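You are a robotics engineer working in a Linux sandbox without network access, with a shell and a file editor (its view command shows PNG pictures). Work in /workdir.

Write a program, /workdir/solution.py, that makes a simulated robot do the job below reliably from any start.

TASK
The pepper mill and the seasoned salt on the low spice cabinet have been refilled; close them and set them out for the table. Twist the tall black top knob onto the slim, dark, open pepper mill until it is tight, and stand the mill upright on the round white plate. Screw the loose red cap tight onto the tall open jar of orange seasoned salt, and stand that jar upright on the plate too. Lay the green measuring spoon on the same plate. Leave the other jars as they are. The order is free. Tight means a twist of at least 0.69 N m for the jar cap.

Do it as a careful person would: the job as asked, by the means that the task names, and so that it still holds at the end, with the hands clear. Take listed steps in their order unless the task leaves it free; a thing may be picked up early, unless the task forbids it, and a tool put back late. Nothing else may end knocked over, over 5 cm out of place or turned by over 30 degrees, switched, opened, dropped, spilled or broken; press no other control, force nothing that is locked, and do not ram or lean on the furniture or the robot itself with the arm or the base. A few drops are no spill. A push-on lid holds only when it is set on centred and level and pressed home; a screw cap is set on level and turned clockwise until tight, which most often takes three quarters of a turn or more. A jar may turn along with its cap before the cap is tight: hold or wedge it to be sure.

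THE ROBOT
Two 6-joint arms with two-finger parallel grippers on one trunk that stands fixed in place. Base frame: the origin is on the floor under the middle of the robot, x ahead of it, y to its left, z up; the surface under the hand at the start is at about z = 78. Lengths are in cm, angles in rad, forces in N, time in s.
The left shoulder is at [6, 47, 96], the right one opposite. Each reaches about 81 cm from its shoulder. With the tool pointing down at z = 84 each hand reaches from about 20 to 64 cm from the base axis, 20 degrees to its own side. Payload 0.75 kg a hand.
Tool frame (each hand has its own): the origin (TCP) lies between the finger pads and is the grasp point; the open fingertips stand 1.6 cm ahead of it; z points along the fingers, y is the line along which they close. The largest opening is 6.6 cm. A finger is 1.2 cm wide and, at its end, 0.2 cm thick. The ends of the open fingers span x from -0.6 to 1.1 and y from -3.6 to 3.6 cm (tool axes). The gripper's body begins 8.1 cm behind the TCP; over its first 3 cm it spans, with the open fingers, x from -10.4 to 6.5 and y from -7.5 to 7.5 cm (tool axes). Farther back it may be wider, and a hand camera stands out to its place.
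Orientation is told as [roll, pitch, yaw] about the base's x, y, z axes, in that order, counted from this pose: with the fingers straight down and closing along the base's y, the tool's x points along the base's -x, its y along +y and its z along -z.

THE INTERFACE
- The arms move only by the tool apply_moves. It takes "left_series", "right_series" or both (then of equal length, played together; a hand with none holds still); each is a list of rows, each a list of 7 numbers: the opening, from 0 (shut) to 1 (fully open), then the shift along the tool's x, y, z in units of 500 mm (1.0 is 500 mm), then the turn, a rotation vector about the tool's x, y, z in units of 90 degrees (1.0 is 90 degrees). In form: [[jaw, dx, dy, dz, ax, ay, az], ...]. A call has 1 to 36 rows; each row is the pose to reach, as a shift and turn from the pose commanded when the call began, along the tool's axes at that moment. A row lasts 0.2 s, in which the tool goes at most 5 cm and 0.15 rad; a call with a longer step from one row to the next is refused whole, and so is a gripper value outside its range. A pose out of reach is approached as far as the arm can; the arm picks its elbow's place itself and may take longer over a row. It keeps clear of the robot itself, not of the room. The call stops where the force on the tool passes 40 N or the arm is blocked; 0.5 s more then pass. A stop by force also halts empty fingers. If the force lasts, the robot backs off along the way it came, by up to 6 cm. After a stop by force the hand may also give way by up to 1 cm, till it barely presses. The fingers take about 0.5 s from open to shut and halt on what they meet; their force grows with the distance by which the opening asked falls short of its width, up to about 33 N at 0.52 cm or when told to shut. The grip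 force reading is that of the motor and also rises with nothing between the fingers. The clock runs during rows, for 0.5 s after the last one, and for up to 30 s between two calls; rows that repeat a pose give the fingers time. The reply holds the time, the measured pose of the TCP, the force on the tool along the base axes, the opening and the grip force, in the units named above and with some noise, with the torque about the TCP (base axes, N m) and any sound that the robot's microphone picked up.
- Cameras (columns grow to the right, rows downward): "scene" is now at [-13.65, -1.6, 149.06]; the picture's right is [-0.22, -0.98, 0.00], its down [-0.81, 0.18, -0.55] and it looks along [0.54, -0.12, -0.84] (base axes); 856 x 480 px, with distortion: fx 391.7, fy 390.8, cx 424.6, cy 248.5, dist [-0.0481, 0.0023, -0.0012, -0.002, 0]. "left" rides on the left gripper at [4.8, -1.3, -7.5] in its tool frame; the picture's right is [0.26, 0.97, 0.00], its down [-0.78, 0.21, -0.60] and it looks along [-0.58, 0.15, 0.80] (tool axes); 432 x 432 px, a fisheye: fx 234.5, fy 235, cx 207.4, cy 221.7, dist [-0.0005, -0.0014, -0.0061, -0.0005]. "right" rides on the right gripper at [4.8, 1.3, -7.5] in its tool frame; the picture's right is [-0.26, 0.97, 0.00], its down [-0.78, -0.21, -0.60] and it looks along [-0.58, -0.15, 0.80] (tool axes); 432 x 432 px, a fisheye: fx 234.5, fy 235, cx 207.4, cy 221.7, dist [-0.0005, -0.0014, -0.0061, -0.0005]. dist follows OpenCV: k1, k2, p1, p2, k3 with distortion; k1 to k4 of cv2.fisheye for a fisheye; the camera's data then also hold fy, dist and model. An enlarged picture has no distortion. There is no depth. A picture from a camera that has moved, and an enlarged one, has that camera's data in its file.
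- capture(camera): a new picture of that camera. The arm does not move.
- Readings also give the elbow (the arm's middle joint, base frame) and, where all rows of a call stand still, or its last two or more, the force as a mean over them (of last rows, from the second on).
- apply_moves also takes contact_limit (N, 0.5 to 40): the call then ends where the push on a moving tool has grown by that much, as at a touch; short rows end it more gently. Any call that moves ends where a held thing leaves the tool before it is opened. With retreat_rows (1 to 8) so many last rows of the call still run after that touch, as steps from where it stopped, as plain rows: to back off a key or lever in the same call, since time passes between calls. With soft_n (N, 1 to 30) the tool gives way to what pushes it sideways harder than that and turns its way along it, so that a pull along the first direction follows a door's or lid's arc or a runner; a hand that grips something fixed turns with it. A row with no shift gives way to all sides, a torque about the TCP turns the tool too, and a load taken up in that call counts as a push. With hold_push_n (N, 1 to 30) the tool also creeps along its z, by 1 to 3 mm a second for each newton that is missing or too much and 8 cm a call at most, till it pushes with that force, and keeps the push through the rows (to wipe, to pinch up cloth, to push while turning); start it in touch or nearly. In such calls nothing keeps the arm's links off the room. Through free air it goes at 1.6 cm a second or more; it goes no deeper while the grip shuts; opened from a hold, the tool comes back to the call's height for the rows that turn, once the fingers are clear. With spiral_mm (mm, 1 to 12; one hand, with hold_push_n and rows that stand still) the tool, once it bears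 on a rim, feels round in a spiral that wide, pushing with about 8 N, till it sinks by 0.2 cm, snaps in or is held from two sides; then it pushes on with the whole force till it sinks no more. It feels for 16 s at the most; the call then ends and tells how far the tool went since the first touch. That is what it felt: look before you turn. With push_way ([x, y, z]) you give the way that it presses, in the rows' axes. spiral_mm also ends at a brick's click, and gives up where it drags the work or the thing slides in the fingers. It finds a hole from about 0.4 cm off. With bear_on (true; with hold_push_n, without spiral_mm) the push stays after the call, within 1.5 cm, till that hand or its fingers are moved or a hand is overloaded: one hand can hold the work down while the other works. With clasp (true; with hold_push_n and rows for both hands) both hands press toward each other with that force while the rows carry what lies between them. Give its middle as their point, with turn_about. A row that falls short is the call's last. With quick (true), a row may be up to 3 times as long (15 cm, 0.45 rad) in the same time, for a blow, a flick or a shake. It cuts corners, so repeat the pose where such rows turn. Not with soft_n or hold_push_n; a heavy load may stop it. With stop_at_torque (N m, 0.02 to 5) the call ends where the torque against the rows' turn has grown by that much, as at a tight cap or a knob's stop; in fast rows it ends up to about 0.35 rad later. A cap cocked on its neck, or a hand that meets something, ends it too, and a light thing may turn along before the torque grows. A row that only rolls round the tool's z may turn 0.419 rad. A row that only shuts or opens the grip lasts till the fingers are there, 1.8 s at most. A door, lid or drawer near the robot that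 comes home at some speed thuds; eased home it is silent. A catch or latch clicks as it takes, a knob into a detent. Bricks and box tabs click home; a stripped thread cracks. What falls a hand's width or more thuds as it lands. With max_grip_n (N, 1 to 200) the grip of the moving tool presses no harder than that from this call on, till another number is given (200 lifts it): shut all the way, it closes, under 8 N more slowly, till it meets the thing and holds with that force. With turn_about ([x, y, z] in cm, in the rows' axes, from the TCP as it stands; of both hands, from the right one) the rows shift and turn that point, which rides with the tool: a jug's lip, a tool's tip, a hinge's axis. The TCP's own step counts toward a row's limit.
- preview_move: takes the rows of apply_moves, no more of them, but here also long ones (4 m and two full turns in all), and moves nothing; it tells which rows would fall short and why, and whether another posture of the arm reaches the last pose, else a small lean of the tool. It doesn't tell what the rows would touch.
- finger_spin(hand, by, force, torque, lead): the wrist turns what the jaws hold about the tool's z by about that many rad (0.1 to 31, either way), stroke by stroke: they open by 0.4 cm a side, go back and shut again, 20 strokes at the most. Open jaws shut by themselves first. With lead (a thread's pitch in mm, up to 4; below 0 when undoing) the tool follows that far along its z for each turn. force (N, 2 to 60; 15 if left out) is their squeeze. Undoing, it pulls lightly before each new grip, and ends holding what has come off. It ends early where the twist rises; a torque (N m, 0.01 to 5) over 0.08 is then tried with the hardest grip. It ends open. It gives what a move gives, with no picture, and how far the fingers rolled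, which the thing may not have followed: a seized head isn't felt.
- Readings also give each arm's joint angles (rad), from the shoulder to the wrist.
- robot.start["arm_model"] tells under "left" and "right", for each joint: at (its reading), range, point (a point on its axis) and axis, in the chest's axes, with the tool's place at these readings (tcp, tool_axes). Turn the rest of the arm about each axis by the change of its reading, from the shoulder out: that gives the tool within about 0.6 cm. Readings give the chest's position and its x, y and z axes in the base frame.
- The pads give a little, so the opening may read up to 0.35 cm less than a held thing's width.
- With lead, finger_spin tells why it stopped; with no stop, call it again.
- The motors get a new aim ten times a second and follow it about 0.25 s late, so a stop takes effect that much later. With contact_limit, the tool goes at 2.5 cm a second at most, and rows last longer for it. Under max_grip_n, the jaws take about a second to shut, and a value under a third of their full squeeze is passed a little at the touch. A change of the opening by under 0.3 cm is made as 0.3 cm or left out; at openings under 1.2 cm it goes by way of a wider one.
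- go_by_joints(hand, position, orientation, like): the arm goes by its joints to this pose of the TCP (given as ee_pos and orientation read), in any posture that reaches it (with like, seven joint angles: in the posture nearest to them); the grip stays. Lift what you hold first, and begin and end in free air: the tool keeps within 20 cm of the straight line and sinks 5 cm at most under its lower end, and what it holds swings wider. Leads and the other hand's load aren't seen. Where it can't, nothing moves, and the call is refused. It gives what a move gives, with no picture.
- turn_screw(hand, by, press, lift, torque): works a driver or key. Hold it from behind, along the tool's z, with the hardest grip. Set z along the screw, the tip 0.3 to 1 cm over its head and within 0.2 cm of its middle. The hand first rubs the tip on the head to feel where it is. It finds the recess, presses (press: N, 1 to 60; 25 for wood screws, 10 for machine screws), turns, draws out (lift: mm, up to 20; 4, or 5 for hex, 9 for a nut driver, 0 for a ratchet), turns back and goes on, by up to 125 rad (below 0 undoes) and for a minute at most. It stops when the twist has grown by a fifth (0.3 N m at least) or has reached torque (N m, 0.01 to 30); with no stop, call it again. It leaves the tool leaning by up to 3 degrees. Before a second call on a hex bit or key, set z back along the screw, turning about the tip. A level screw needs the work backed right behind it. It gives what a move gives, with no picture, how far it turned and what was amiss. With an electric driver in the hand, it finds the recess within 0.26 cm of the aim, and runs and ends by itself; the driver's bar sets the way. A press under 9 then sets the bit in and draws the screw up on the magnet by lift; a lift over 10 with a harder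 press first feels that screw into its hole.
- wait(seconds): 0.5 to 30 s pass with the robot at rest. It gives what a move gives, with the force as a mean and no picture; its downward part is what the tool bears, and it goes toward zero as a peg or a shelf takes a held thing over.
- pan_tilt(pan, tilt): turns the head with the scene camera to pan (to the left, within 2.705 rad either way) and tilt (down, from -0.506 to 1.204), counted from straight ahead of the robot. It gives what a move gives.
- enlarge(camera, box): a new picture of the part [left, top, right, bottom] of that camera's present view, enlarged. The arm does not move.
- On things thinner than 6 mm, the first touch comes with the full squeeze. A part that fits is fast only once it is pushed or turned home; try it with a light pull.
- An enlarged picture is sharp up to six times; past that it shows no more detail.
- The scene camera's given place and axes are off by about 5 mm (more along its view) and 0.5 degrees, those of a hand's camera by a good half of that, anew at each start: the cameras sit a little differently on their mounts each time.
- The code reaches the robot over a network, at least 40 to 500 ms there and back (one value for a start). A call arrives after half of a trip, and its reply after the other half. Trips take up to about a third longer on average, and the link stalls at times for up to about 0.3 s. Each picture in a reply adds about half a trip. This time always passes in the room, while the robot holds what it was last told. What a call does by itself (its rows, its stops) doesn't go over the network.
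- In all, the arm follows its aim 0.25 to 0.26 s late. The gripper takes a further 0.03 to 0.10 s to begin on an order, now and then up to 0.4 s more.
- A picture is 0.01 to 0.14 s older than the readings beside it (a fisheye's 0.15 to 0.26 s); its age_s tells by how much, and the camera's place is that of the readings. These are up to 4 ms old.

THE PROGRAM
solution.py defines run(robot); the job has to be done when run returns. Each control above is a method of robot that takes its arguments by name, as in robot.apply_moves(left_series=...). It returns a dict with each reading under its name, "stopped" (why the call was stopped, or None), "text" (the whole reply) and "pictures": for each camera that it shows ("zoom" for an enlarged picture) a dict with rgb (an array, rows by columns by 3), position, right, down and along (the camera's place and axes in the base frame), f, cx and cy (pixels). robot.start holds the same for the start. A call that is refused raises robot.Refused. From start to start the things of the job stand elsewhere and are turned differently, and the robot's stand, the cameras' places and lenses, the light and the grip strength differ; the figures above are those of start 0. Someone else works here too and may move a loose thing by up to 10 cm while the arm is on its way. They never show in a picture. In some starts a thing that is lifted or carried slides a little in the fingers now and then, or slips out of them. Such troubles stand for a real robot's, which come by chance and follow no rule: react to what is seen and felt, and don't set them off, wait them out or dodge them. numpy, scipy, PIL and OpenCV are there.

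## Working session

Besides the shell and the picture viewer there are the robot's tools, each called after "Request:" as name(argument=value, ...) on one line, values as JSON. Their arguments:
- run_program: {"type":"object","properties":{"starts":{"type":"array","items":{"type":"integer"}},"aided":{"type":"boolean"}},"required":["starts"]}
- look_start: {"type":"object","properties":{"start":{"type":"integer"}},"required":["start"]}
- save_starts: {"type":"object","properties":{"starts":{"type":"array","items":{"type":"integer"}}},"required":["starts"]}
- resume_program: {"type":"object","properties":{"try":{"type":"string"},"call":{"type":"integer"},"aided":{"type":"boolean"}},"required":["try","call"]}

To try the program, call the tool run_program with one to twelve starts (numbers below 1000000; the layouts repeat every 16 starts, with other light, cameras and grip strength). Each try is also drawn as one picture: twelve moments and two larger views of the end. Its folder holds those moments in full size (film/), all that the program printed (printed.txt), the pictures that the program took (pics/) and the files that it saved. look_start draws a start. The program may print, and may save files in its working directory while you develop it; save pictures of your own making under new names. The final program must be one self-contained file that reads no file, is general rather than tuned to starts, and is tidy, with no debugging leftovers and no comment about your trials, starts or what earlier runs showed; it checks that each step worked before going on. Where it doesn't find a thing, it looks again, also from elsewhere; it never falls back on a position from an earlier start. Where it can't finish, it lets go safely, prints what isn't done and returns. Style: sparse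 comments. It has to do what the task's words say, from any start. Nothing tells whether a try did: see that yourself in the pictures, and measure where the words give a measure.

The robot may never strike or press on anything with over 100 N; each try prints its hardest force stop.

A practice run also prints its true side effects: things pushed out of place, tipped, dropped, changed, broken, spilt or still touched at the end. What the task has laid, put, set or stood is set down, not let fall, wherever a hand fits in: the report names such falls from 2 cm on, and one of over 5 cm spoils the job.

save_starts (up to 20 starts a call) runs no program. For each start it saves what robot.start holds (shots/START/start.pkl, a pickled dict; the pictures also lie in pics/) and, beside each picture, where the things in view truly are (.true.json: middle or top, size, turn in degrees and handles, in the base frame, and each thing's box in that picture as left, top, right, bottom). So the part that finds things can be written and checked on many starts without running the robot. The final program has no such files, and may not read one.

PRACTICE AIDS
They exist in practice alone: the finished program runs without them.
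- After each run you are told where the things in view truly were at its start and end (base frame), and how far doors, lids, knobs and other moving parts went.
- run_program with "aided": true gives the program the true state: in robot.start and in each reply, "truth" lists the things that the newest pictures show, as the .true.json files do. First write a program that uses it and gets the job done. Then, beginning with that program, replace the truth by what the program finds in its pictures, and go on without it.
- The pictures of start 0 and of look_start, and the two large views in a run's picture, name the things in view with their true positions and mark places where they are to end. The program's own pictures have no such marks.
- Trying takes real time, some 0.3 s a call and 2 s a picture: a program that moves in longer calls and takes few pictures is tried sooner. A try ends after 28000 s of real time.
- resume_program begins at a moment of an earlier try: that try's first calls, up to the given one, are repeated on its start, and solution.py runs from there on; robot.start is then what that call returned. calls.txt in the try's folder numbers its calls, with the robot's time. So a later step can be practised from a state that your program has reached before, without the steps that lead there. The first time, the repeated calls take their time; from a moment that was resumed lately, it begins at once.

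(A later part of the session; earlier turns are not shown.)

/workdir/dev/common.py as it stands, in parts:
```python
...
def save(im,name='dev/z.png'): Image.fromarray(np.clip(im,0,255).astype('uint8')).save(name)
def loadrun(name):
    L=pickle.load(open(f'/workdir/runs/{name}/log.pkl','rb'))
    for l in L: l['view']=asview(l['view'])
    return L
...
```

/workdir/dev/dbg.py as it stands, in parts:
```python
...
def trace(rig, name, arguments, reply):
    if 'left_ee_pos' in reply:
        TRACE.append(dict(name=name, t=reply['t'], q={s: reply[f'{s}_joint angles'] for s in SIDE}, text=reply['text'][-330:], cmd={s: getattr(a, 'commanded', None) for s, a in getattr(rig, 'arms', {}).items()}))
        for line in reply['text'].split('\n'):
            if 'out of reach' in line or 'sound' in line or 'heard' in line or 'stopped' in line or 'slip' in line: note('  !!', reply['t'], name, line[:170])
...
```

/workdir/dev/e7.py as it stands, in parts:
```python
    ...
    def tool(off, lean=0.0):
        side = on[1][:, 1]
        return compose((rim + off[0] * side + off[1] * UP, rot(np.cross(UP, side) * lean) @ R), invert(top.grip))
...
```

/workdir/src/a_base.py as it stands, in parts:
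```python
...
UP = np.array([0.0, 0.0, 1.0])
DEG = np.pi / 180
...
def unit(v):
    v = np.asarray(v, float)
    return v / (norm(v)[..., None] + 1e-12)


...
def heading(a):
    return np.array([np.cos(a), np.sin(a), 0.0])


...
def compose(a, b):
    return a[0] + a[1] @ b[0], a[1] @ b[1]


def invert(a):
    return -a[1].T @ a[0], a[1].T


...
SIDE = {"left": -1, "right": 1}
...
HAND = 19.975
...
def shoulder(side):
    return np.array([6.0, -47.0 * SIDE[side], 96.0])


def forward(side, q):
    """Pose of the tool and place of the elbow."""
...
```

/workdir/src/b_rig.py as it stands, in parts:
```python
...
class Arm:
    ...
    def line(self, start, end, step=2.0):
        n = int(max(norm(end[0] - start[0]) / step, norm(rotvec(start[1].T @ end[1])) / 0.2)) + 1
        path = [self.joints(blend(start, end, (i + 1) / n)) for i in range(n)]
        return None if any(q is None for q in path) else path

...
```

```bash
cd /workdir && ls runs/017* && cut -c1-260 runs/017_start3/notes.txt | grep -v '^  [0-9]* [0-9.]* drift' | head -120
```

```text
runs/017_start0:
calls.txt
film
film.png
log.pkl
notes.txt
pics
printed.txt
solution.py
trace.pkl

runs/017_start12:
calls.txt
film
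film.png
log.pkl
notes.txt
pics
printed.txt
solution.py
trace.pkl

runs/017_start15:
calls.txt
film
film.png
log.pkl
notes.txt
pics
printed.txt
solution.py
trace.pkl

runs/017_start3:
calls.txt
film
film.png
log.pkl
notes.txt
pics
printed.txt
solution.py
trace.pkl

runs/017_start7:
calls.txt
film
film.png
log.pkl
notes.txt
pics
printed.txt
solution.py
trace.pkl

runs/017_start9:
calls.txt
film
film.png
log.pkl
notes.txt
pics
printed.txt
solution.py
trace.pkl
calibration [3.01 2.76 3.32 3.76 2.73 2.62 3.54 3.32 3.31 2.94 4.62 3.93 2.71 2.71]
  search plate [50.3  -5.32 78.  ] [ 0. -0.  1.] 0.82 0.92 56
  search salt jar [38.98 16.28 78.  ] [-0.  0.  1.] 0.49 0.54 52
  search pepper mill [ 30.23 -11.38  78.  ] [-0.  0.  1.] 0.58 0.68 36
  search red cap [27.49 11.79 78.  ] [0. 0. 1.] 0.74 0.83 30
  search knob [26.38 -3.16 78.  ] [-0.  0.  1.] 0.74 0.88 36
  search spoon [ 29.64 -29.53  78.  ] [-0.  0.  1.] 0.53 0.70 48
STEP 127.2 lay spoon
  !! 142.8 apply_moves stopped in row 1 (right hand): the force on the tool passed its limit at 46 N (the readings are from after the stop); the commanded pose is now the measured one
grasp spoon right pitch 62 miss [0.04 0.04 0.43] width 1.5 spoon [30.2, -29.7, 78.7] yaw 164 tilt 41
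TROUBLE 142.8 the spoon wasn't caught
  refit spoon [ 29.43 -30.3   78.  ] moved [-0.31 -0.86  0.  ] 0.72 48
STEP 153.8 lay spoon
grasp spoon right pitch 62 miss [0.05 0.11 0.25] width 1.2 spoon [30.1, -30.2, 78.5] yaw 167 tilt 16
TROUBLE 169.8 the spoon slipped out of the right hand
  search spoon [ 25.75 -13.98  78.  ] [0. 0. 1.] 0.14 0.17 96
  search spoon [ 21.02 -14.16  78.  ] [ 0. -0.  1.] 0.15 0.14 79
  search spoon [ 25.75 -13.98  78.  ] [0. 0. 1.] 0.14 0.17 96
  search spoon [ 21.02 -14.16  78.  ] [ 0. -0.  1.] 0.15 0.14 79
  !! 212.8 apply_moves heard: thud, thud, thud
  !! 212.8 apply_moves stopped in row 9 (right hand): the held thing left the tool; the commanded pose is now the measured one
TROUBLE 212.8 the right arm was stopped: stopped in row 9 (right hand): the held thing left the tool; the commanded pose is now the measured one
STEP 308.0 close salt jar
grasp red cap left pitch 90 miss [ 0.   -0.03  0.02] width 4.9 red cap [28.0, 12.0, 79.2] yaw -90 tilt 0
  grip red cap [-0.03 -0.02  2.  ] change [-0.03 -0.02 -0.02] turn [ 0. -0.  0.] 0.74 28
  rings [ 0.   -0.03 16.8 ] 0.39
    1.2 [ 0.01  0.05 -1.25] red cap [39.5, 16.7, 94.7] yaw -59 tilt 0 | salt jar [39.5, 16.6, 86.4] yaw 4 tilt 0
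    1.9 [ 0.12  0.05 -1.72] red cap [39.6, 16.7, 94.3] yaw -58 tilt 0 | salt jar [39.7, 16.6, 86.4] yaw 2 tilt 0
STEP 465.6 close pepper mill
grasp knob right pitch 90 miss [0.11 0.31 0.13] width 3.15 knob [27.1, -2.9, 79.8] yaw -90 tilt 0
  grip knob [0.18 0.03 3.18] change [-0.16  0.02  0.05] turn [-0. -0.  0.] 0.77 35
  rings [0.25 0.1  8.77] 1.29
    1.2 [ 0.29  0.35 -0.09] knob [31.3, -10.9, 92.2] yaw -120 tilt 1 | pepper mill [30.9, -10.9, 84.2] yaw 136 tilt 2
  grip knob [ 0.29 -0.05  3.03] change [ 0.11 -0.08 -0.15] turn [-0. -0.  0.] 0.77 35
  rings [-0.02  0.08  8.77] 1.22
    1.2 [-0.08  0.08 -1.33] knob [31.0, -10.9, 90.8] yaw -120 tilt 3 | pepper mill [30.9, -11.1, 84.2] yaw 136 tilt 0
    3.2 [ 0.12  0.06 -2.88] knob [31.1, -11.0, 89.3] yaw -120 tilt 4 | pepper mill [30.9, -11.2, 84.3] yaw 135 tilt 4
  refit pepper mill [ 30.06 -11.73  78.  ] moved [-0.4  -0.54 -0.  ] 0.73 50
STEP 664.0 tighten pepper mill
  refit pepper mill [ 30.05 -11.61  78.  ] moved [-0.    0.11  0.  ] 0.45 48
grasp pepper mill left pitch 10 miss [ 0.11 -0.18  0.2 ] width 3.55 pepper mill [30.8, -11.6, 84.2] yaw 135 tilt 0
  top [-0.13 -0.16  0.04] 0.59 36
stroke 3.19 33.0 idle 0.02 knob [30.6, -11.7, 89.3] yaw -121 tilt 1 | pepper mill [30.6, -11.8, 84.3] yaw 135 tilt 1
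  -> True 282 knob [30.7, -11.8, 88.9] yaw -41 tilt 0 | pepper mill [30.7, -11.8, 84.2] yaw 124 tilt 0
STEP 860.3 tighten salt jar
  refit salt jar [39.37 16.84 78.  ] moved [ 0.3   0.55 -0.  ] 0.38 48
grasp salt jar right pitch 10 miss [-0.17  0.01 -0.42] width 5.49 salt jar [39.7, 16.7, 86.6] yaw 2 tilt 0
  top [ 0.12 -0.17 -0.08] 0.81 26
stroke 4.94 33.0 idle 0.03 red cap [39.7, 16.8, 94.3] yaw -58 tilt 0 | salt jar [39.7, 16.8, 86.4] yaw 2 tilt 0
  -> True 264 red cap [39.8, 16.7, 94.0] yaw 43 tilt 0 | salt jar [39.8, 16.7, 86.4] yaw 2 tilt 0
make way ('salt jar', 'left', array([32.,  1., 78.])) 42.1 from 42.0
STEP 1056.8 stand pepper mill
  refit pepper mill [ 30.13 -11.93  78.  ] moved [ 0.09 -0.02 -0.  ] 0.38 48
grasp pepper mill right pitch 30 miss [0.02 0.12 0.08] width 3.55 pepper mill [30.8, -11.7, 84.2] yaw 124 tilt 0
  grip pepper mill [ 5.85 -0.07  4.89] change [-0.15 -0.08  0.96] turn [-0.  0.  0.] 0.67 47
put pepper mill [53.8  -9.05 78.57] miss [ 0.    0.37 -0.14] pepper mill [53.7, -8.2, 84.8] yaw 51 tilt 0
  -> pepper mill [53.7, -8.2, 84.8] yaw 51 tilt 0
  refit pepper mill [53.03 -8.57 78.49] moved [-0.77  0.49 -0.08] 0.82 50
make way ('salt jar', 'left', array([32., -2., 78.])) 28.1 from 28.0
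STEP 1204.4 stand salt jar
  refit salt jar [39.73 16.96 78.  ] moved [ 0.51  0.6  -0.  ] 0.55 48
grasp salt jar right pitch 15 miss [ 0.16  0.03 -0.01] width 5.47 salt jar [40.1, 16.6, 86.4] yaw 1 tilt 0
  grip salt jar [11.83 -0.29  3.76] change [ 1.21 -0.25  0.41] turn [ 0. -0. -0.] 0.55 71
  refit plate [49.91 -5.37 78.  ] moved [-0.39 -0.04  0.  ] 0.08 44
  search plate [ 52.3  -20.61  78.  ] [-0. -0.  1.] 0.05 0.07 23
TROUBLE 1240.3 the plate has moved
  refit plate [50.6  -4.44 78.  ] moved [0.3  0.88 0.  ] 0.05 50
  search plate [ 55.28 -15.51  78.  ] [ 0. -0.  1.] 0.60 0.78 45
  refit salt jar [45.89 -2.24 78.06] moved [-0.85 -0.29 -0.14] 0.65 50
  refit pepper mill [53.69 -7.98 78.56] moved [0.66 0.59 0.06] 0.02 45
  search pepper mill [ 58.02 -18.64  78.57] [0.01 0.01 1.  ] 0.66 0.82 50
make way ('salt jar', 'right', array([32., -5., 78.])) 28.1 from 28.0
STEP 1345.8 stand salt jar
  refit salt jar [46.88 -1.89 77.96] moved [ 0.99  0.35 -0.09] 0.43 48
grasp salt jar right pitch 15 miss [-0.26  0.09 -0.28] width 5.45 salt jar [47.1, -1.9, 86.4] yaw -6 tilt 1
  grip salt jar [10.28 -0.23  4.25] change [ 0.02 -0.29  0.65] turn [ 0.   -1.59 -0.  ] 0.50 85
  refit pepper mill [ 58.18 -18.42  78.33] moved [ 0.16  0.22 -0.25] 0.59 64
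put salt jar [ 53.03 -11.98  78.57] miss [-0.17  0.06 -0.27] salt jar [53.3, -11.5, 87.1] yaw -17 tilt 1
  -> salt jar [53.1, -11.5, 87.0] yaw -17 tilt 0
  refit salt jar [ 52.53 -11.82  78.48] moved [-0.5   0.17 -0.09] 0.60 50
  refit pepper mill [ 58.31 -18.72  78.34] moved [ 0.13 -0.31  0.01] 0.80 50
make way None inf from 14.0
TROUBLE 1485.1 no way to go on
make way None inf from 14.0
TROUBLE 1579.3 no way to go on
make way None inf from 14.0
TROUBLE 1673.9 no way to go on
make way None inf from 14.0
TROUBLE 1768.2 no way to go on
make way None inf from 14.0
TROUBLE 1861.9 no way to go on
make way None inf from 14.0
TROUBLE 1956.4 no way to go on
make way None inf from 14.0
TROUBLE 2051.1 no way to go on
```

```bash
cd /workdir && cut -c1-260 runs/017_start12/notes.txt | grep -v '^  [0-9]* [0-9.]* drift' | head -90
```

```text
calibration [2.81 2.29 3.14 3.45 3.22 2.88 3.21 2.58 2.6  2.48 2.37 2.33 2.16 2.25]
  search plate [50.95 -4.31 78.  ] [-0. -0.  1.] 0.84 0.92 56
  search salt jar [35.8  14.61 78.  ] [0. 0. 1.] 0.78 0.88 52
  search pepper mill [ 28.69 -10.37  78.  ] [0. 0. 1.] 0.62 0.73 36
  search red cap [27.73 12.41 78.  ] [0. 0. 1.] 0.75 0.80 30
  search knob [26.91 -2.59 78.  ] [-0. -0.  1.] 0.74 0.88 36
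  search spoon [ 25.44 -21.46  78.  ] [-0.  0.  1.] 0.65 0.84 40
STEP 130.2 lay spoon
grasp spoon right pitch 75 miss [-0.12  0.02 -0.12] width 1.06 spoon [25.1, -21.8, 78.3] yaw 22 tilt 7
  grip spoon [1.33 0.05 1.92] change [0.18 0.05 0.19] turn [ 0. -0.  0.] 0.69 70
put spoon [51.03 -5.59 78.59] miss [-0.06  0.05  0.07] spoon [51.0, -6.4, 79.0] yaw 54 tilt 6
  -> spoon [51.0, -6.4, 79.0] yaw 54 tilt 6
STEP 173.0 close salt jar
grasp red cap left pitch 90 miss [-0.02 -0.02 -0.01] width 4.87 red cap [27.9, 12.1, 79.2] yaw -90 tilt 0
  grip red cap [ 0.16 -0.02  1.9 ] change [ 0.13 -0.02 -0.09] turn [ 0. -0.  0.] 0.83 30
  rings [ 0.05 -0.02 16.8 ] 0.58
    1.2 [ 0.04  0.11 -1.25] red cap [36.2, 14.2, 94.6] yaw 1 tilt 0 | salt jar [36.1, 14.1, 86.4] yaw -64 tilt 0
    1.9 [-0.01  0.1  -1.56] red cap [36.2, 14.2, 94.3] yaw 0 tilt 1 | salt jar [36.1, 14.3, 86.4] yaw -63 tilt 1
  refit salt jar [35.71 14.86 78.  ] moved [-0.13  0.26 -0.  ] 0.91 50
STEP 235.9 close pepper mill
grasp knob right pitch 90 miss [ 0.16 -0.12 -0.15] width 3.19 knob [27.0, -3.0, 79.8] yaw -90 tilt 0
  grip knob [-0.05  0.1   2.95] change [0.02 0.1  0.1 ] turn [-0.  0.  0.] 0.71 29
  rings [0.05 0.12 8.77] 1.38
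    1.2 [ 0.08  0.62 -0.11] knob [28.8, -10.1, 92.1] yaw -105 tilt 2 | pepper mill [28.7, -10.4, 84.3] yaw 31 tilt 4
  grip knob [-0.05  0.06  2.9 ] change [-0.   -0.04 -0.05] turn [-0.  0.  0.] 0.71 30
  rings [ 0.02 -0.03  8.77] 1.08
    1.2 [-0.16  0.14 -1.21] knob [28.6, -10.6, 91.2] yaw -86 tilt 47 | pepper mill [29.2, -9.8, 84.3] yaw 33 tilt 9
    3.2 [-0.11  0.12 -3.37] knob [28.5, -10.9, 88.6] yaw -64 tilt 72 | pepper mill [29.5, -8.9, 84.3] yaw 31 tilt 18
  refit pepper mill [ 28.8  -10.08  78.  ] moved [ 0.04  0.2  -0.  ] 0.04 50
  search pepper mill [48.69 20.57 78.  ] [0. 0. 1.] 0.19 0.20 50
  refit pepper mill [ 28.8  -10.08  78.  ] moved [ 0.04  0.2  -0.  ] 0.02 100
  search pepper mill [ 39.95 -38.09  78.  ] [-0.  0.  1.] 0.14 0.13 50
  search pepper mill [34.67  4.08 79.78] [-0.38 -0.93 -0.01] 0.63 0.63 96
STEP 352.5 tighten salt jar
  refit salt jar [35.89 15.19 78.  ] moved [ 0.17  0.32 -0.  ] 0.70 48
grasp salt jar right pitch 10 miss [ 0.08 -0.23 -1.45] width 5.45 
  top [ 0.2  -0.31 -0.07] 0.74 26
stroke 4.84 33.4 idle 0.03 
  -> True 279 
  refit salt jar [35.9  14.84 78.  ] moved [ 0.21 -0.18  0.  ] 0.91 50
STEP 469.3 stand salt jar
grasp salt jar right pitch 45 miss [ 0.19 -0.03  0.38] width 5.47 
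TROUBLE 495.9 apply_moves was refused: row 16 steps farther than a row can; nothing moved
  refit spoon [50.95 -5.75 78.7 ] moved [0. 0. 0.] 0.00 0
TROUBLE 495.9 apply_moves was refused: row 16 steps farther than a row can; nothing moved
  refit spoon [50.95 -5.75 78.7 ] moved [0. 0. 0.] 0.00 0
  grip salt jar [8.3  0.18 8.55] change [0.11 0.12 0.08] turn [ 0.  0. -0.] 0.58 92
put salt jar [47.56 -1.87 78.57] miss [0.27 0.07 0.09] salt jar [47.9, -2.5, 87.0] yaw -33 tilt 0
  -> salt jar [47.9, -2.5, 87.0] yaw -33 tilt 0
  refit salt jar [47.8  -1.82 78.59] moved [0.24 0.06 0.02] 0.62 50
make way None inf from 28.0
TROUBLE 522.9 no way to go on
make way None inf from 28.0
TROUBLE 522.9 no way to go on
make way None inf from 28.0
TROUBLE 522.9 no way to go on
make way None inf from 28.0
TROUBLE 522.9 no way to go on
make way None inf from 28.0
TROUBLE 522.9 no way to go on
make way None inf from 28.0
TROUBLE 522.9 no way to go on
make way None inf from 28.0
TROUBLE 522.9 no way to go on
make way None inf from 28.0
TROUBLE 522.9 no way to go on
make way None inf from 28.0
TROUBLE 522.9 no way to go on
```

```bash
cd /workdir && ls dev runs | tr '\n' ' '; grep -l spiral dev/* runs/*/solution.py 2>/dev/null | head; grep -h spiral runs/*/calls.txt | cut -c1-200 | head
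```

```text
dev: cal.pkl cal13.py cam.py common.py dbg.py e1.py e2.py e3.py e4.py e5.py e6.py e7.py e8.py ed.py kin.py lib0.py m0.png m1.png obs_003_start0.pkl obs_003_start5.pkl ref.png t1.py t10.py t11.py t12.py t13.py t14.py t15.py t16.py t2.py t20.py t21.py t22.py t23.py t24.py t25.py t26.py t27.py t3.py t30.py t31.py t32.py t33.py t4.py t5.py t6.py t7.py t8.py t9.py util.py world0.pkl world1.pkl world11.pkl world12.pkl world15.pkl world2.pkl world3.pkl world5.pkl world7.pkl world9.pkl wrap.py z.png  runs: 002_start0 003_start0 003_start5 004_start1 005_start13 006_start13 007_start13 008_start13 009_start0 009_start1 009_start11 009_start12 009_start15 009_start2 009_start3 009_start4 009_start5 009_start6 009_start7 009_start9 010_start13 010_start4 011_start13 011_start4 012_start12 012_start3 013_start3 014_start12 014_start3 015_start12 015_start3 016_start12 016_start3 016_start5 017_start0 017_start12 017_start15 017_start3 017_start7 017_start9 dev/e5.py
runs/008_start13/solution.py
```

```bash
cd /workdir && for r in runs/01[3-7]_*; do echo == $r; grep -A8 'close pepper' $r/notes.txt | cut -c1-200 | grep -v STEP | grep -v refit; done
```

```text
== runs/013_start3
== runs/014_start12
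== runs/014_start3
== runs/015_start12
== runs/015_start3
== runs/016_start12
== runs/016_start3
== runs/016_start5
== runs/017_start0
grasp knob right pitch 90 miss [-0.06  0.16  0.26] width 3.18 knob [26.9, 2.1, 79.8] yaw -90 tilt 0
  grip knob [0.11 0.09 3.33] change [0.13 0.08 0.07] turn [-0. -0.  0.] 0.76 31
  rings [0.12 0.05 8.77] 1.22
    1.2 [-0.01 -0.03 -1.34] knob [31.8, -20.3, 90.8] yaw 117 tilt 0 | pepper mill [31.7, -20.3, 84.2] yaw -143 tilt 1
    3.2 [ 0.08  0.13 -2.94] knob [31.9, -20.2, 89.2] yaw 117 tilt 1 | pepper mill [31.8, -20.2, 84.2] yaw -143 tilt 1
grasp pepper mill left pitch 10 miss [ 0.14  0.   -0.14] width 3.48 pepper mill [32.1, -20.1, 84.2] yaw -142 tilt 0
== runs/017_start12
grasp knob right pitch 90 miss [ 0.16 -0.12 -0.15] width 3.19 knob [27.0, -3.0, 79.8] yaw -90 tilt 0
  grip knob [-0.05  0.1   2.95] change [0.02 0.1  0.1 ] turn [-0.  0.  0.] 0.71 29
  rings [0.05 0.12 8.77] 1.38
    1.2 [ 0.08  0.62 -0.11] knob [28.8, -10.1, 92.1] yaw -105 tilt 2 | pepper mill [28.7, -10.4, 84.3] yaw 31 tilt 4
  grip knob [-0.05  0.06  2.9 ] change [-0.   -0.04 -0.05] turn [-0.  0.  0.] 0.71 30
  rings [ 0.02 -0.03  8.77] 1.08
    1.2 [-0.16  0.14 -1.21] knob [28.6, -10.6, 91.2] yaw -86 tilt 47 | pepper mill [29.2, -9.8, 84.3] yaw 33 tilt 9
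    3.2 [-0.11  0.12 -3.37] knob [28.5, -10.9, 88.6] yaw -64 tilt 72 | pepper mill [29.5, -8.9, 84.3] yaw 31 tilt 18
== runs/017_start15
grasp knob left pitch 90 miss [ 0.09 -0.22  0.19] width 3.2 knob [32.1, 1.9, 79.9] yaw -90 tilt 0
  grip knob [ 0.16 -0.02  2.87] change [-0.05 -0.01 -0.32] turn [-0. -0. -0.] 0.67 35
  rings [ 0.   -0.08  8.77] 1.08
    1.2 [-0.02  0.06 -1.37] knob [38.5, 7.8, 90.6] yaw 60 tilt 0 | pepper mill [38.6, 7.6, 84.2] yaw -19 tilt 0
    3.2 [ 0.07 -0.06 -2.84] knob [38.6, 7.6, 89.2] yaw 60 tilt 1 | pepper mill [38.7, 7.6, 84.2] yaw -20 tilt 0
TROUBLE 513.7 the pepper mill has moved
== runs/017_start3
grasp knob right pitch 90 miss [0.11 0.31 0.13] width 3.15 knob [27.1, -2.9, 79.8] yaw -90 tilt 0
  grip knob [0.18 0.03 3.18] change [-0.16  0.02  0.05] turn [-0. -0.  0.] 0.77 35
  rings [0.25 0.1  8.77] 1.29
    1.2 [ 0.29  0.35 -0.09] knob [31.3, -10.9, 92.2] yaw -120 tilt 1 | pepper mill [30.9, -10.9, 84.2] yaw 136 tilt 2
  grip knob [ 0.29 -0.05  3.03] change [ 0.11 -0.08 -0.15] turn [-0. -0.  0.] 0.77 35
  rings [-0.02  0.08  8.77] 1.22
    1.2 [-0.08  0.08 -1.33] knob [31.0, -10.9, 90.8] yaw -120 tilt 3 | pepper mill [30.9, -11.1, 84.2] yaw 136 tilt 0
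    3.2 [ 0.12  0.06 -2.88] knob [31.1, -11.0, 89.3] yaw -120 tilt 4 | pepper mill [30.9, -11.2, 84.3] yaw 135 tilt 4
== runs/017_start7
grasp knob right pitch 90 miss [ 0.06 -0.08 -0.02] width 3.15 knob [27.0, -3.2, 79.8] yaw -90 tilt 0
  grip knob [-0.11  0.02  3.19] change [-0.08  0.01  0.21] turn [-0. -0.  0.] 0.76 29
  rings [0.12 0.07 8.77] 1.30
    1.2 [ 0.09  0.05 -1.25] knob [33.0, -12.0, 91.0] yaw 120 tilt 1 | pepper mill [32.9, -12.0, 84.2] yaw 169 tilt 1
    3.2 [ 0.03  0.01 -3.1 ] knob [33.0, -12.0, 89.2] yaw 120 tilt 0 | pepper mill [33.0, -12.0, 84.2] yaw 168 tilt 0
grasp salt jar right pitch 20 miss [0.06 0.18 0.09] width 5.4 salt jar [32.1, 3.6, 86.4] yaw 72 tilt 0
  top [-0.02  0.14  0.09] 0.85 28
== runs/017_start9
grasp knob right pitch 90 miss [0.17 0.01 0.08] width 3.18 knob [27.1, -3.1, 79.8] yaw -90 tilt 0
  grip knob [-0.01 -0.1   2.89] change [ 0.11 -0.08 -0.19] turn [-0.  0.  0.] 0.68 31
  rings [0.05 0.1  8.77] 1.03
    1.2 [-0.03  0.11 -1.12] knob [33.5, -11.9, 90.9] yaw 105 tilt 0 | pepper mill [33.6, -12.0, 84.2] yaw 63 tilt 0
    3.2 [ 0.02  0.03 -2.87] knob [33.6, -11.9, 89.2] yaw 105 tilt 1 | pepper mill [33.5, -12.0, 84.2] yaw 63 tilt 1
make way ('salt jar', 'left', array([32.,  4., 78.])) 17.4 from 70.0grep: runs/013_start3/notes.txt: No such file or directory
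grep: runs/014_start12/notes.txt: No such file or directory
grep: runs/014_start3/notes.txt: No such file or directory
```

```bash
cd /workdir && cat dev/e5.py; cut -c1-220 runs/008_start13/printed.txt | tail -60; tail -30 runs/017_start12/calls.txt | cut -c1-200; head -c 1500 runs/017_start12/calls.txt
```

```text
def run(robot):
    try: main(robot)
    finally: dump()
def short(arm):
    p,R=arm.pose; return f"p {p} yaw {bearing(-R[:,0])/DEG:.0f} F {arm.reading('force')} Tz {arm.reading('ft_torque')[2]} o {arm.reading('opening')}"
def extra(r): return ' / '.join(l for l in r['text'].split('\n') if not l.startswith(('left_','right_','chest','head','left j','right j')))
def main(robot):
    rig = Rig(robot); rig.call('wait',seconds=0.5); L, Rr = rig.arms['left'], rig.arms['right']
    for a in (L,Rr): a.commanded=a.q
    load_cal(rig,CAL); R=tool_axes(0)
    for off in ((0,0),(0,0.2),(0.25,0),(-0.2,-0.2),(0.1,0.1)):
        T=truth(rig); d=np.array(T['salt']['centre'])-T['cap']['centre']; p=L.pose[0]+[d[0]+off[0],d[1]+off[1],0]
        L.reach((at_height(p,97.6),R),1.0); L.reach((at_height(p,97.0),R),1.0); print('OFF',off,brief(truth(rig),'cap','salt'))
        r=rig.call('apply_moves',left_series=[[0,0,0,0,0,0,0]]*10,hold_push_n=8,spiral_mm=4)
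        print('  ',r['stopped'],extra(r)); L.commanded=L.q
        print('  ',short(L),brief(truth(rig),'cap','salt'))
        if off!=(0.1,0.1): L.reach((at_height(L.pose[0],98.2),R),1.0)
    print(list(r.keys()))
    for k in range(3):
        r=rig.call('finger_spin',hand='left',by=3.0,force=20,torque=1.0,lead=3)
        print('  ',r['stopped'],extra(r)); print('  ',short(L),brief(truth(rig),'cap','salt'))
    print(list(r.keys()))
OFF (0, 0) cap [37.9, 20.1, 96.0] yaw 34.0 tilt 0 | salt [37.9, 20.1, 86.4] yaw 167.0 tilt 0
   None t: 182.8 / the left tool went since the first touch: [-1.07, -0.06, -0.44]
   p [36.58 20.55 94.77] yaw -1 F [14.8, -7.6, 18.8] Tz -0.12 o 4.93 cap [37.0, 19.9, 94.4] yaw 32.0 tilt 2 | salt [37.3, 19.9, 86.5] yaw 170.0 tilt 2
OFF (0, 0.2) cap [37.0, 20.2, 96.1] yaw 33.0 tilt 1 | salt [37.1, 20.3, 88.2] yaw 171.0 tilt 1
   None t: 220.4 / the left tool went since the first touch: [0.28, -0.48, -0.32]
   p [37.29 19.9  94.39] yaw -0 F [-8.0, 9.5, 10.0] Tz 0.01 o 4.87 cap [37.8, 19.2, 94.4] yaw 29.0 tilt 2 | salt [37.5, 19.3, 86.5] yaw -174.0 tilt 2
OFF (0.25, 0) cap [37.9, 19.2, 96.8] yaw 30.0 tilt 3 | salt [37.5, 19.2, 89.0] yaw -174.0 tilt 3
   None t: 258.1 / the left tool went since the first touch: [-0.78, -0.21, -0.06]
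   p [36.61 19.43 94.31] yaw -2 F [12.9, -12.7, 14.2] Tz -0.01 o 4.86 cap [37.1, 18.8, 94.4] yaw 26.0 tilt 3 | salt [37.5, 18.7, 86.5] yaw -158.0 tilt 3
OFF (-0.2, -0.2) cap [37.3, 19.2, 96.8] yaw 29.0 tilt 2 | salt [37.4, 19.4, 88.9] yaw -155.0 tilt 2
   stopped in row 10 (left hand): it sank and bears again, or is held from two sides; the commanded pose is now the measured one t: 288.2 / the left tool went since the first touch: [0.37, -0.19, -0.51] / stopped in row 
   p [37.63 19.33 93.85] yaw 1 F [10.0, -10.1, 8.3] Tz -0.05 o 4.84 cap [38.2, 18.7, 94.3] yaw 28.0 tilt 1 | salt [38.1, 18.8, 86.4] yaw -154.0 tilt 1
OFF (0.1, 0.1) cap [38.6, 19.1, 98.9] yaw 28.0 tilt 1 | salt [38.7, 19.0, 91.0] yaw -154.0 tilt 1
   None t: 330.6 / the left tool went since the first touch: [-0.32, -0.29, 0.0]
   p [37.95 18.79 93.85] yaw -3 F [14.3, -7.5, 18.0] Tz -0.14 o 4.84 cap [38.5, 18.2, 94.4] yaw 24.0 tilt 3 | salt [38.9, 17.9, 86.5] yaw -157.0 tilt 3
['stopped', 'text', 't', 'left_ee_pos', 'left_orientation', 'left_force', 'left_mean force', 'left_ft_torque', 'left_opening', 'left_grasp_force', 'left_joint angles', 'left_elbow', 'right_ee_pos', 'right_orientation', '
   None t: 339.0 / fingers rolled: 3.002 / strokes: 2
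   p [37.42 20.93 93.  ] yaw -174 F [0.5, -2.1, 6.0] Tz 0.01 o 6.56 cap [35.4, 18.9, 94.3] yaw -144.0 tilt 2 | salt [35.5, 18.7, 86.5] yaw 31.0 tilt 2
   None t: 409.2 / fingers rolled: 0.977 / strokes: 4
   p [37.12 20.3  91.16] yaw 142 F [2.6, -1.5, 4.9] Tz 0.1 o 6.6 cap [35.5, 21.0, 94.3] yaw -177.0 tilt 0 | salt [35.5, 21.0, 86.4] yaw -12.0 tilt 0
   the arm has no room for the strokes t: 439.7 / fingers rolled: 0.052 / strokes: 3 / stopped: the arm has no room for the strokes
   p [36.47 19.82 91.43] yaw 139 F [1.1, 1.2, 0.2] Tz 0.05 o 4.38 cap [35.1, 20.6, 94.3] yaw -179.0 tilt 2 | salt [35.3, 20.7, 86.5] yaw -14.0 tilt 2
['stopped', 'text', 't', 'left_ee_pos', 'left_orientation', 'left_force', 'left_ft_torque', 'left_opening', 'left_grasp_force', 'left_joint angles', 'left_elbow', 'right_ee_pos', 'right_orientation', 'right_force', 'righ
286 489.2 s apply_moves
287 490.5 s apply_moves
288 491.9 s apply_moves
289 493.1 s apply_moves
290 494.5 s apply_moves
291 494.6 s capture
292 495.9 s apply_moves
293 496.9 s enlarge
294 498.1 s enlarge
295 506.4 s apply_moves
296 507.5 s wait
297 507.6 s capture
298 507.8 s enlarge
299 509.4 s apply_moves
300 511.2 s apply_moves
301 511.3 s capture
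302 512.8 s apply_moves
303 515.8 s apply_moves
304 515.9 s capture
305 522.9 s apply_moves
306 523.0 s enlarge
307 523.3 s enlarge
308 523.6 s enlarge
309 524.0 s enlarge
310 524.3 s enlarge
311 524.7 s enlarge
312 525.0 s enlarge
313 525.4 s enlarge
314 525.8 s enlarge
315 526.1 s enlarge
1 3.2 s apply_moves
2 6.2 s apply_moves
3 7.4 s pan_tilt
4 7.5 s capture
5 7.6 s enlarge
6 7.8 s enlarge
7 8.0 s enlarge
8 11.7 s apply_moves
9 12.8 s wait
10 12.9 s capture
11 18.1 s apply_moves
12 19.2 s wait
13 19.3 s capture
14 27.7 s apply_moves
15 28.9 s apply_moves
16 30.0 s wait
17 30.2 s capture
18 36.9 s apply_moves
19 38.0 s wait
20 38.1 s capture
21 41.5 s apply_moves
22 42.8 s go_by_joints
23 44.8 s apply_moves
24 45.9 s wait
25 46.0 s capture
26 48.2 s apply_moves
27 49.4 s go_by_joints
28 54.6 s apply_moves
29 55.7 s wait
30 55.8 s capture
31 64.4 s apply_moves
32 65.5 s wait
33 65.6 s capture
34 69.8 s apply_moves
35 73.1 s apply_moves
36 74.2 s wait
37 74.3 s capture
38 79.5 s apply_moves
39 80.6 s wait
40 80.7 s capture
41 89.1 s apply_moves
42 90.4 s apply_moves
43 91.5 s wait
44 91.6 s capture
45 98.2 s apply_moves
46 99.4 s wait
47 99.5 s capture
48 102.9 s apply_moves
49 104.2 s go_by_joints
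50 106.2 s apply_moves
51 107.4 s wait
52 107.5 s capture
53 109.5 s apply_moves
54 110.7 s go_by_joints
55 115.1 s apply_moves
56 116.2 s wait
57 116.3 s capture
58 124.8 s apply_moves
59 125.9 s wait
60 126.0 s capture
61 130.2 s apply_moves
62 130.5 s enlarge
63 132.6 s apply_moves
64 136.8 s apply_moves
65 137.9 s wait
66 138.0 s capture
67 140.3 s apply_moves
68 142.9 s apply_moves
69 144.2 s apply_moves
70 145.4 s apply_moves
71 146.8 s apply_moves
72 146.9 s capture
73 148.8 s apply_moves
74 157.3 s apply_moves
75 158.4 s wait
76 158.6 s capture
77 158.7 s enl
```

```bash
cd /workdir && cat > dev/t40.py <<'EOF'
exec(open('dev/common.py').read())
for run in sys.argv[1:]:
    L=loadrun(run); T=pickle.load(open(f'runs/{run}/trace.pkl','rb'))
    for k,l in enumerate(L):
        if l['tag'] in SIDE and l['poses']['knob'] is not None and l['poses']['knob'][0][2]>90 and l['poses']['pepper mill'] is not None:
            side=l['tag']; tool=l['tools'][side]; grip=compose(invert(tool),l['poses']['knob']); foot=l['poses']['pepper mill'][0]
            way=unit((shoulder(side)-foot)*[1,1,0]); B=np.array([way,np.cross(UP,way),UP])
            i=[j for j,t in enumerate(T) if t['t']>=l['t']-1e-6][0]
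            q0=np.delete(T[i]['q'][side],2); p0,R0,_=forward(side,q0); off=tool[0]-p0; dR=tool[1]@R0.T
            print(run,side,'yaw of closing line vs way',round(np.degrees(np.arccos(abs(tool[1][:,1]@way)))))
            last=None
            for t in T[i+1:i+20]:
                if t['name']!='apply_moves': continue
                q=np.delete(t['q'][side],2); p,R,_=forward(side,q); kp,kR=compose((p+off,dR@R),grip)
                print('  ',t['t'],B@(kp-foot-12.4*UP),np.round(B@kR[:,2]/DEG)[:2])
                if kp[2]<foot[2]+10 or t['t']>l['t']+24: break
EOF
python3 dev/t40.py 017_start12 017_start3
```

```text
017_start12 right yaw of closing line vs way 88
   270.1 [0.49 0.11 0.43] [19. -0.]
   271.5 [ 0.56 -0.22  1.13] [20. -1.]
   272.7 [ 0.26 -0.05  1.32] [20. -0.]
   273.9 [ 0.39 -0.18  0.75] [20. -1.]
   275.2 [ 0.42 -0.14  0.54] [20. -0.]
   276.4 [ 0.43 -0.15  0.47] [20. -1.]
   277.6 [ 0.39 -0.    0.49] [20. -1.]
   278.8 [ 0.24 -0.29  0.6 ] [20. -0.]
   280.2 [ 0.15 -0.13  0.45] [21. -1.]
   281.9 [-0.14 -0.01  0.06] [21. -1.]
   286.1 [-0.45  0.08  0.01] [11. -0.]
   290.2 [-0.54  0.02  0.08] [1. 0.]
017_start12 right yaw of closing line vs way 88
   309.1 [ 0.72 -0.12  1.01] [20. -0.]
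   310.3 [ 0.51 -0.29  0.36] [19. -0.]
   311.7 [ 0.23 -0.28  1.41] [21. -0.]
   312.9 [ 0.67 -0.15  0.22] [19. -0.]
   314.3 [ 0.45 -0.15  1.14] [20. -0.]
   315.6 [ 0.65 -0.26 -0.45] [19. -0.]
   317.0 [ 0.44 -0.38  0.47] [20. -0.]
   318.2 [ 0.59 -0.14  0.46] [20. -1.]
   319.4 [ 0.59 -0.1  -0.34] [19. -0.]
   320.8 [ 0.39 -0.27  0.67] [20. -0.]
   322.4 [ 0.51 -0.11 -0.48] [19. -0.]
   324.1 [-0.24 -0.17 -0.45] [20. -0.]
   327.5 [-0.48 -0.09 -0.22] [11. -0.]
017_start3 right yaw of closing line vs way 86
   500.9 [0.66 0.55 0.85] [19. -1.]
   502.2 [0.69 0.26 1.44] [19. -1.]
   503.4 [0.56 0.46 1.79] [20. -1.]
   504.5 [0.35 0.12 1.92] [21. -1.]
   505.7 [0.39 0.35 1.86] [20. -1.]
   507.0 [0.56 0.36 0.95] [20. -1.]
   508.2 [0.68 0.51 0.82] [20. -1.]
   509.3 [0.46 0.2  1.02] [20. -1.]
   510.5 [0.46 0.24 1.13] [20. -1.]
   512.0 [0.29 0.5  0.86] [20. -2.]
   513.6 [-0.05  0.64  0.8 ] [21. -2.]
   517.8 [-0.48  0.38  0.46] [11. -1.]
   521.9 [-0.25  0.18  0.02] [ 0. -0.]
017_start3 right yaw of closing line vs way 85
   538.5 [0.6  0.21 1.59] [20. -1.]
   539.7 [ 0.56 -0.03  1.31] [20. -1.]
   540.9 [ 0.17 -0.03  1.6 ] [20. -1.]
   542.0 [0.3  0.01 1.63] [20. -1.]
   543.4 [ 0.5  -0.06  0.71] [20. -1.]
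   544.5 [0.11 0.   1.28] [20. -1.]
   545.7 [0.29 0.17 0.92] [20. -1.]
   546.8 [ 0.17 -0.18  1.04] [20. -1.]
   548.0 [0.32 0.02 0.87] [20. -1.]
   549.3 [0.36 0.23 0.3 ] [20. -1.]
   550.9 [-0.48 -0.    0.41] [20. -1.]
   554.2 [-0.35 -0.12 -0.37] [10. -1.]
   558.0 [-0.21 -0.27 -0.78] [-0.  0.]
```

```bash
cd /workdir && cat > dev/t41.py <<'EOF'
exec(open('dev/common.py').read())
run,side,t0,t1=sys.argv[1],sys.argv[2],float(sys.argv[3]),float(sys.argv[4])
T=pickle.load(open(f'runs/{run}/trace.pkl','rb'))
lq=lc=None
for a,b in zip(T,T[1:]):
    if a['name']!='apply_moves': continue
    q=np.delete(a['q'][side],2); c=b['cmd'][side]
    if lq is not None and t0<=a['t']<=t1: print(f"{a['t']:.1f}",'dc',*[f'{v:4.0f}' for v in 1e3*(c-lc)],'| dq',*[f'{v:4.0f}' for v in 1e3*(q-lq)],'| c-q',*[f'{v:4.0f}' for v in 1e3*(c-q)])
    lq,lc=q,c
print(q)
EOF
python3 dev/t41.py 017_start12 right 262 328;  python3 dev/t41.py 017_start3 right 536 558
```

```text
270.1 dc   22 -398  687    3 -648   23 | dq   16 -408  686    6 -645   21 | c-q    2  -36    0    0   -3    2
271.5 dc    8  -16  -12   -7    8    2 | dq   11  -18    0   -7    8    3 | c-q   -1  -35  -12    0   -3    1
272.7 dc   -8   28   -5    6   -6   -8 | dq   -7    0   -4    7   -8   -8 | c-q   -2   -7  -13   -1   -1    1
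273.9 dc    8   11   27   -6  -21    7 | dq    5    4   16   -6  -20    1 | c-q    1   -0   -3   -1   -2    7
275.2 dc   -8    7   -9    6    6    6 | dq   -5    5    0   11    0    2 | c-q   -2    1  -12   -6    4   10
276.4 dc    8    2   -5   -8    2    4 | dq    5    5   -6  -12    9   11 | c-q    1   -2  -11   -2   -4    3
277.6 dc   -8  -34    1    8   -7  -16 | dq   -4    0    0    1   -2   -6 | c-q   -3  -36  -10    5   -9   -7
278.8 dc    8   -3    1    3   -5   -1 | dq    4   -1   -1    7   -5   -8 | c-q    1  -38   -8    1   -9   -0
280.2 dc   -8   36   19   -9  -16    7 | dq   -2    0    8   -5  -17    5 | c-q   -5   -2    4   -3   -9    2
281.9 dc   -1   19  -27    1   -1    2 | dq   -2   15   -5   -3   -9    5 | c-q   -4    2  -18    0   -1   -1
286.1 dc    2  114 -183    3  259   -3 | dq   -1  115 -192    5  257    0 | c-q   -1    1   -9   -1    1   -4
290.2 dc    3  126 -181   -2  238   -3 | dq    3  116 -183    0  235   -5 | c-q   -1   11   -7   -3    5   -3
292.3 dc   -0    9   32   -2  -28    2 | dq    2   -2    7    7  -21    0 | c-q   -3   22   17  -12   -3   -1
294.2 dc    0  -70  -59   -0   54    0 | dq   -2   -9  -28   -9   53   -2 | c-q   -1  -39  -14   -3   -1    2
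297.1 dc  -26  207 -302    2  173  -27 | dq  -26  175 -305   -2  169  -26 | c-q   -1   -7  -11    0    3    1
298.3 dc    8  -52    1    6    2    7 | dq    5  -14   -2    4    3    4 | c-q    2  -46   -8    2    1    4
299.5 dc   -8   -9   22   -0   -1    3 | dq   -5   -5    7    2    0    0 | c-q   -1  -50    7   -0    0    6
300.7 dc    8   -4  -23   -6   -1    3 | dq    3   -6   -7   -6    2    3 | c-q    4  -48   -9   -0   -3    6
309.1 dc   21 -390  711    2 -654   23 | dq   21 -399  698    2 -649   26 | c-q    4  -39    4    0   -8    3
310.3 dc    2   58  -23    0   -4  -12 | dq    4   19   -2    0  -11   -2 | c-q    2   -0  -17    1   -0   -7
311.7 dc   -2  -56   -5    0    8   -1 | dq    0  -18  -10    0    7   -7 | c-q   -1  -38  -12    1    1   -1
312.9 dc   -6   56   24    0    0    7 | dq   -4   20   10    2    0    2 | c-q   -3   -2    2   -0    1    4
314.3 dc    2  -55  -19   -2    0    4 | dq    0  -18   -5    0    2    4 | c-q   -1  -39  -12   -2   -0    4
315.6 dc    7   64   31   -3  -29    0 | dq    4   26   21   -5  -31    3 | c-q    2   -1   -2   -0    2    1
317.0 dc   -2  -55  -19    6    8  -10 | dq    0  -15  -11    8   12  -14 | c-q   -1  -41  -10   -2   -2    5
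318.2 dc   -6   -2   19   -6   -4   11 | dq   -2   -7   11  -10   -9   16 | c-q   -5  -35   -2    2    3    0
319.4 dc   -0   56  -19    6    5  -11 | dq   -2   26  -11    3   11   -5 | c-q   -3   -5  -10    5   -3   -6
320.8 dc    2  -56    2    2   -6    0 | dq    0  -23   -1   11   -2   -7 | c-q   -1  -38   -7   -3   -7    1
322.4 dc    2   64   24   -9  -14    6 | dq    0   21   12  -11  -19    3 | c-q    0    6    5   -1   -2    4
324.1 dc    2   19  -36    2   -3    0 | dq    0   18  -23    4   -2    2 | c-q    2    7   -8   -3   -3    2
327.5 dc    2  107 -174   -2  251    2 | dq    4  101 -181   -7  246    3 | c-q    0   13   -1    2    2    1
[ 0.55  0.55  1.38  0.8   0.97 -1.48]
538.5 dc   21 -392  696   -5 -656   24 | dq   16 -406  698   -5 -665   25 | c-q    2  -23   10    5   -7    1
539.7 dc    6   38  -18   -0    7    2 | dq    8    8   -2   -7    0   14 | c-q    0    7   -7   12   -1  -11
540.9 dc   -7    2  -11    7    6  -12 | dq    0    6  -17    0    7   -2 | c-q   -7    3   -1   18   -1  -20
542.0 dc   -3  -34   22    7   -1  -10 | dq   -7   -2    0   17    7  -24 | c-q   -2  -29   20    8   -9   -6
543.4 dc   10   41   18  -18  -30   19 | dq    6    9   21  -12  -26   12 | c-q    1    3   17    3  -13    1
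544.5 dc   -7  -32  -23    3   -3    2 | dq    1   -4  -11   -7    0   14 | c-q   -7  -25    6   13  -16  -10
545.7 dc   -3   32   19    9   -3  -12 | dq   -7    0   13    9  -12  -12 | c-q   -2    7   12   13   -8  -10
546.8 dc   10    1  -19   -0   10    0 | dq    7    5  -13    3   14   -4 | c-q    0    3    6    9  -12   -5
548.0 dc   -7  -34   19  -12   -5   10 | dq   -1   -1    7  -10   -4    9 | c-q   -6  -29   18    8  -13   -4
549.3 dc   -2   41    8    7  -17   -4 | dq   -6    7   12    3  -19    0 | c-q   -1    5   14   11  -11   -9
550.9 dc    9   19  -37   -3    0    4 | dq    4   19  -26    4   -2   -5 | c-q    3    5    3    4   -9   -0
554.2 dc    0  109 -175    1  253   -1 | dq    3  111 -171   -4  245    1 | c-q    1    3   -1    9   -1   -2
558.0 dc   -3  124 -186    5  242   -3 | dq   -1  121 -183    7  242    0 | c-q   -1    5   -4    7   -1   -5
[ 0.89  0.1   1.45  0.01  1.37 -1.95]
```

```bash
cd /workdir && cat > dev/t42.py <<'EOF'
exec(open('dev/common.py').read())
def calls(run,side):
    T=pickle.load(open(f'runs/{run}/trace.pkl','rb')); out=[]; lq=lc=None
    for a,b in zip(T,T[1:]):
        if a['name'] not in('apply_moves','go_by_joints'): continue
        q=np.delete(a['q'][side],2); c=b['cmd'][side]
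        if lq is not None and np.abs(c-lc).max()>1e-4: out.append((a['t'],q,c,q-lq,c-lc,a['name']))
        lq,lc=q,c
    return out
def torques(side,q):
    p,R,elbow=forward(side,q); out,base=heading(SIDE[side]*q[0]),shoulder(side); wrist=p-HAND*R[:,2]
    hand=0.07*(0.5*(p+wrist)-wrist)@out; fore=hand+0.11*(wrist-elbow)@out
    return [0,fore+0.19*(elbow-base)@out,fore,0,hand*np.cos(q[3]),0]
if __name__=='__main__':
  runs=['017_start0','017_start7','017_start9','017_start15']
  W,H=260,170; im=np.full((H*6,W*8,3),255,'uint8')
  for r,run in enumerate(runs):
    for a,side in enumerate(SIDE):
        C=calls(run,side)
        for j in range(6):
            x0,y0=(2*r+a)*W,j*H; cv2.rectangle(im,(x0,y0),(x0+W,y0+H),(0,0,0)); cv2.line(im,(x0,y0+H//2),(x0+W,y0+H//2),(180,180,180))
            for k,(t,q,c,dq,dc,n) in enumerate(C):
                if abs(dq[j])<0.004 or abs(dq[j])>0.2 or n!='apply_moves': continue
                x={1:torques(side,q)[1]/12,2:torques(side,q)[2]/5}.get(j,k/len(C))
                cv2.circle(im,(int(x0+x*W),int(y0+H/2-(c-q)[j]*1e3*(1.6 if j in(1,2) else 3))),2,(255,0,0) if dq[j]>0 else (0,0,255),-1)
  save(im)
EOF
python3 dev/t42.py
```

```text
(no output)
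```

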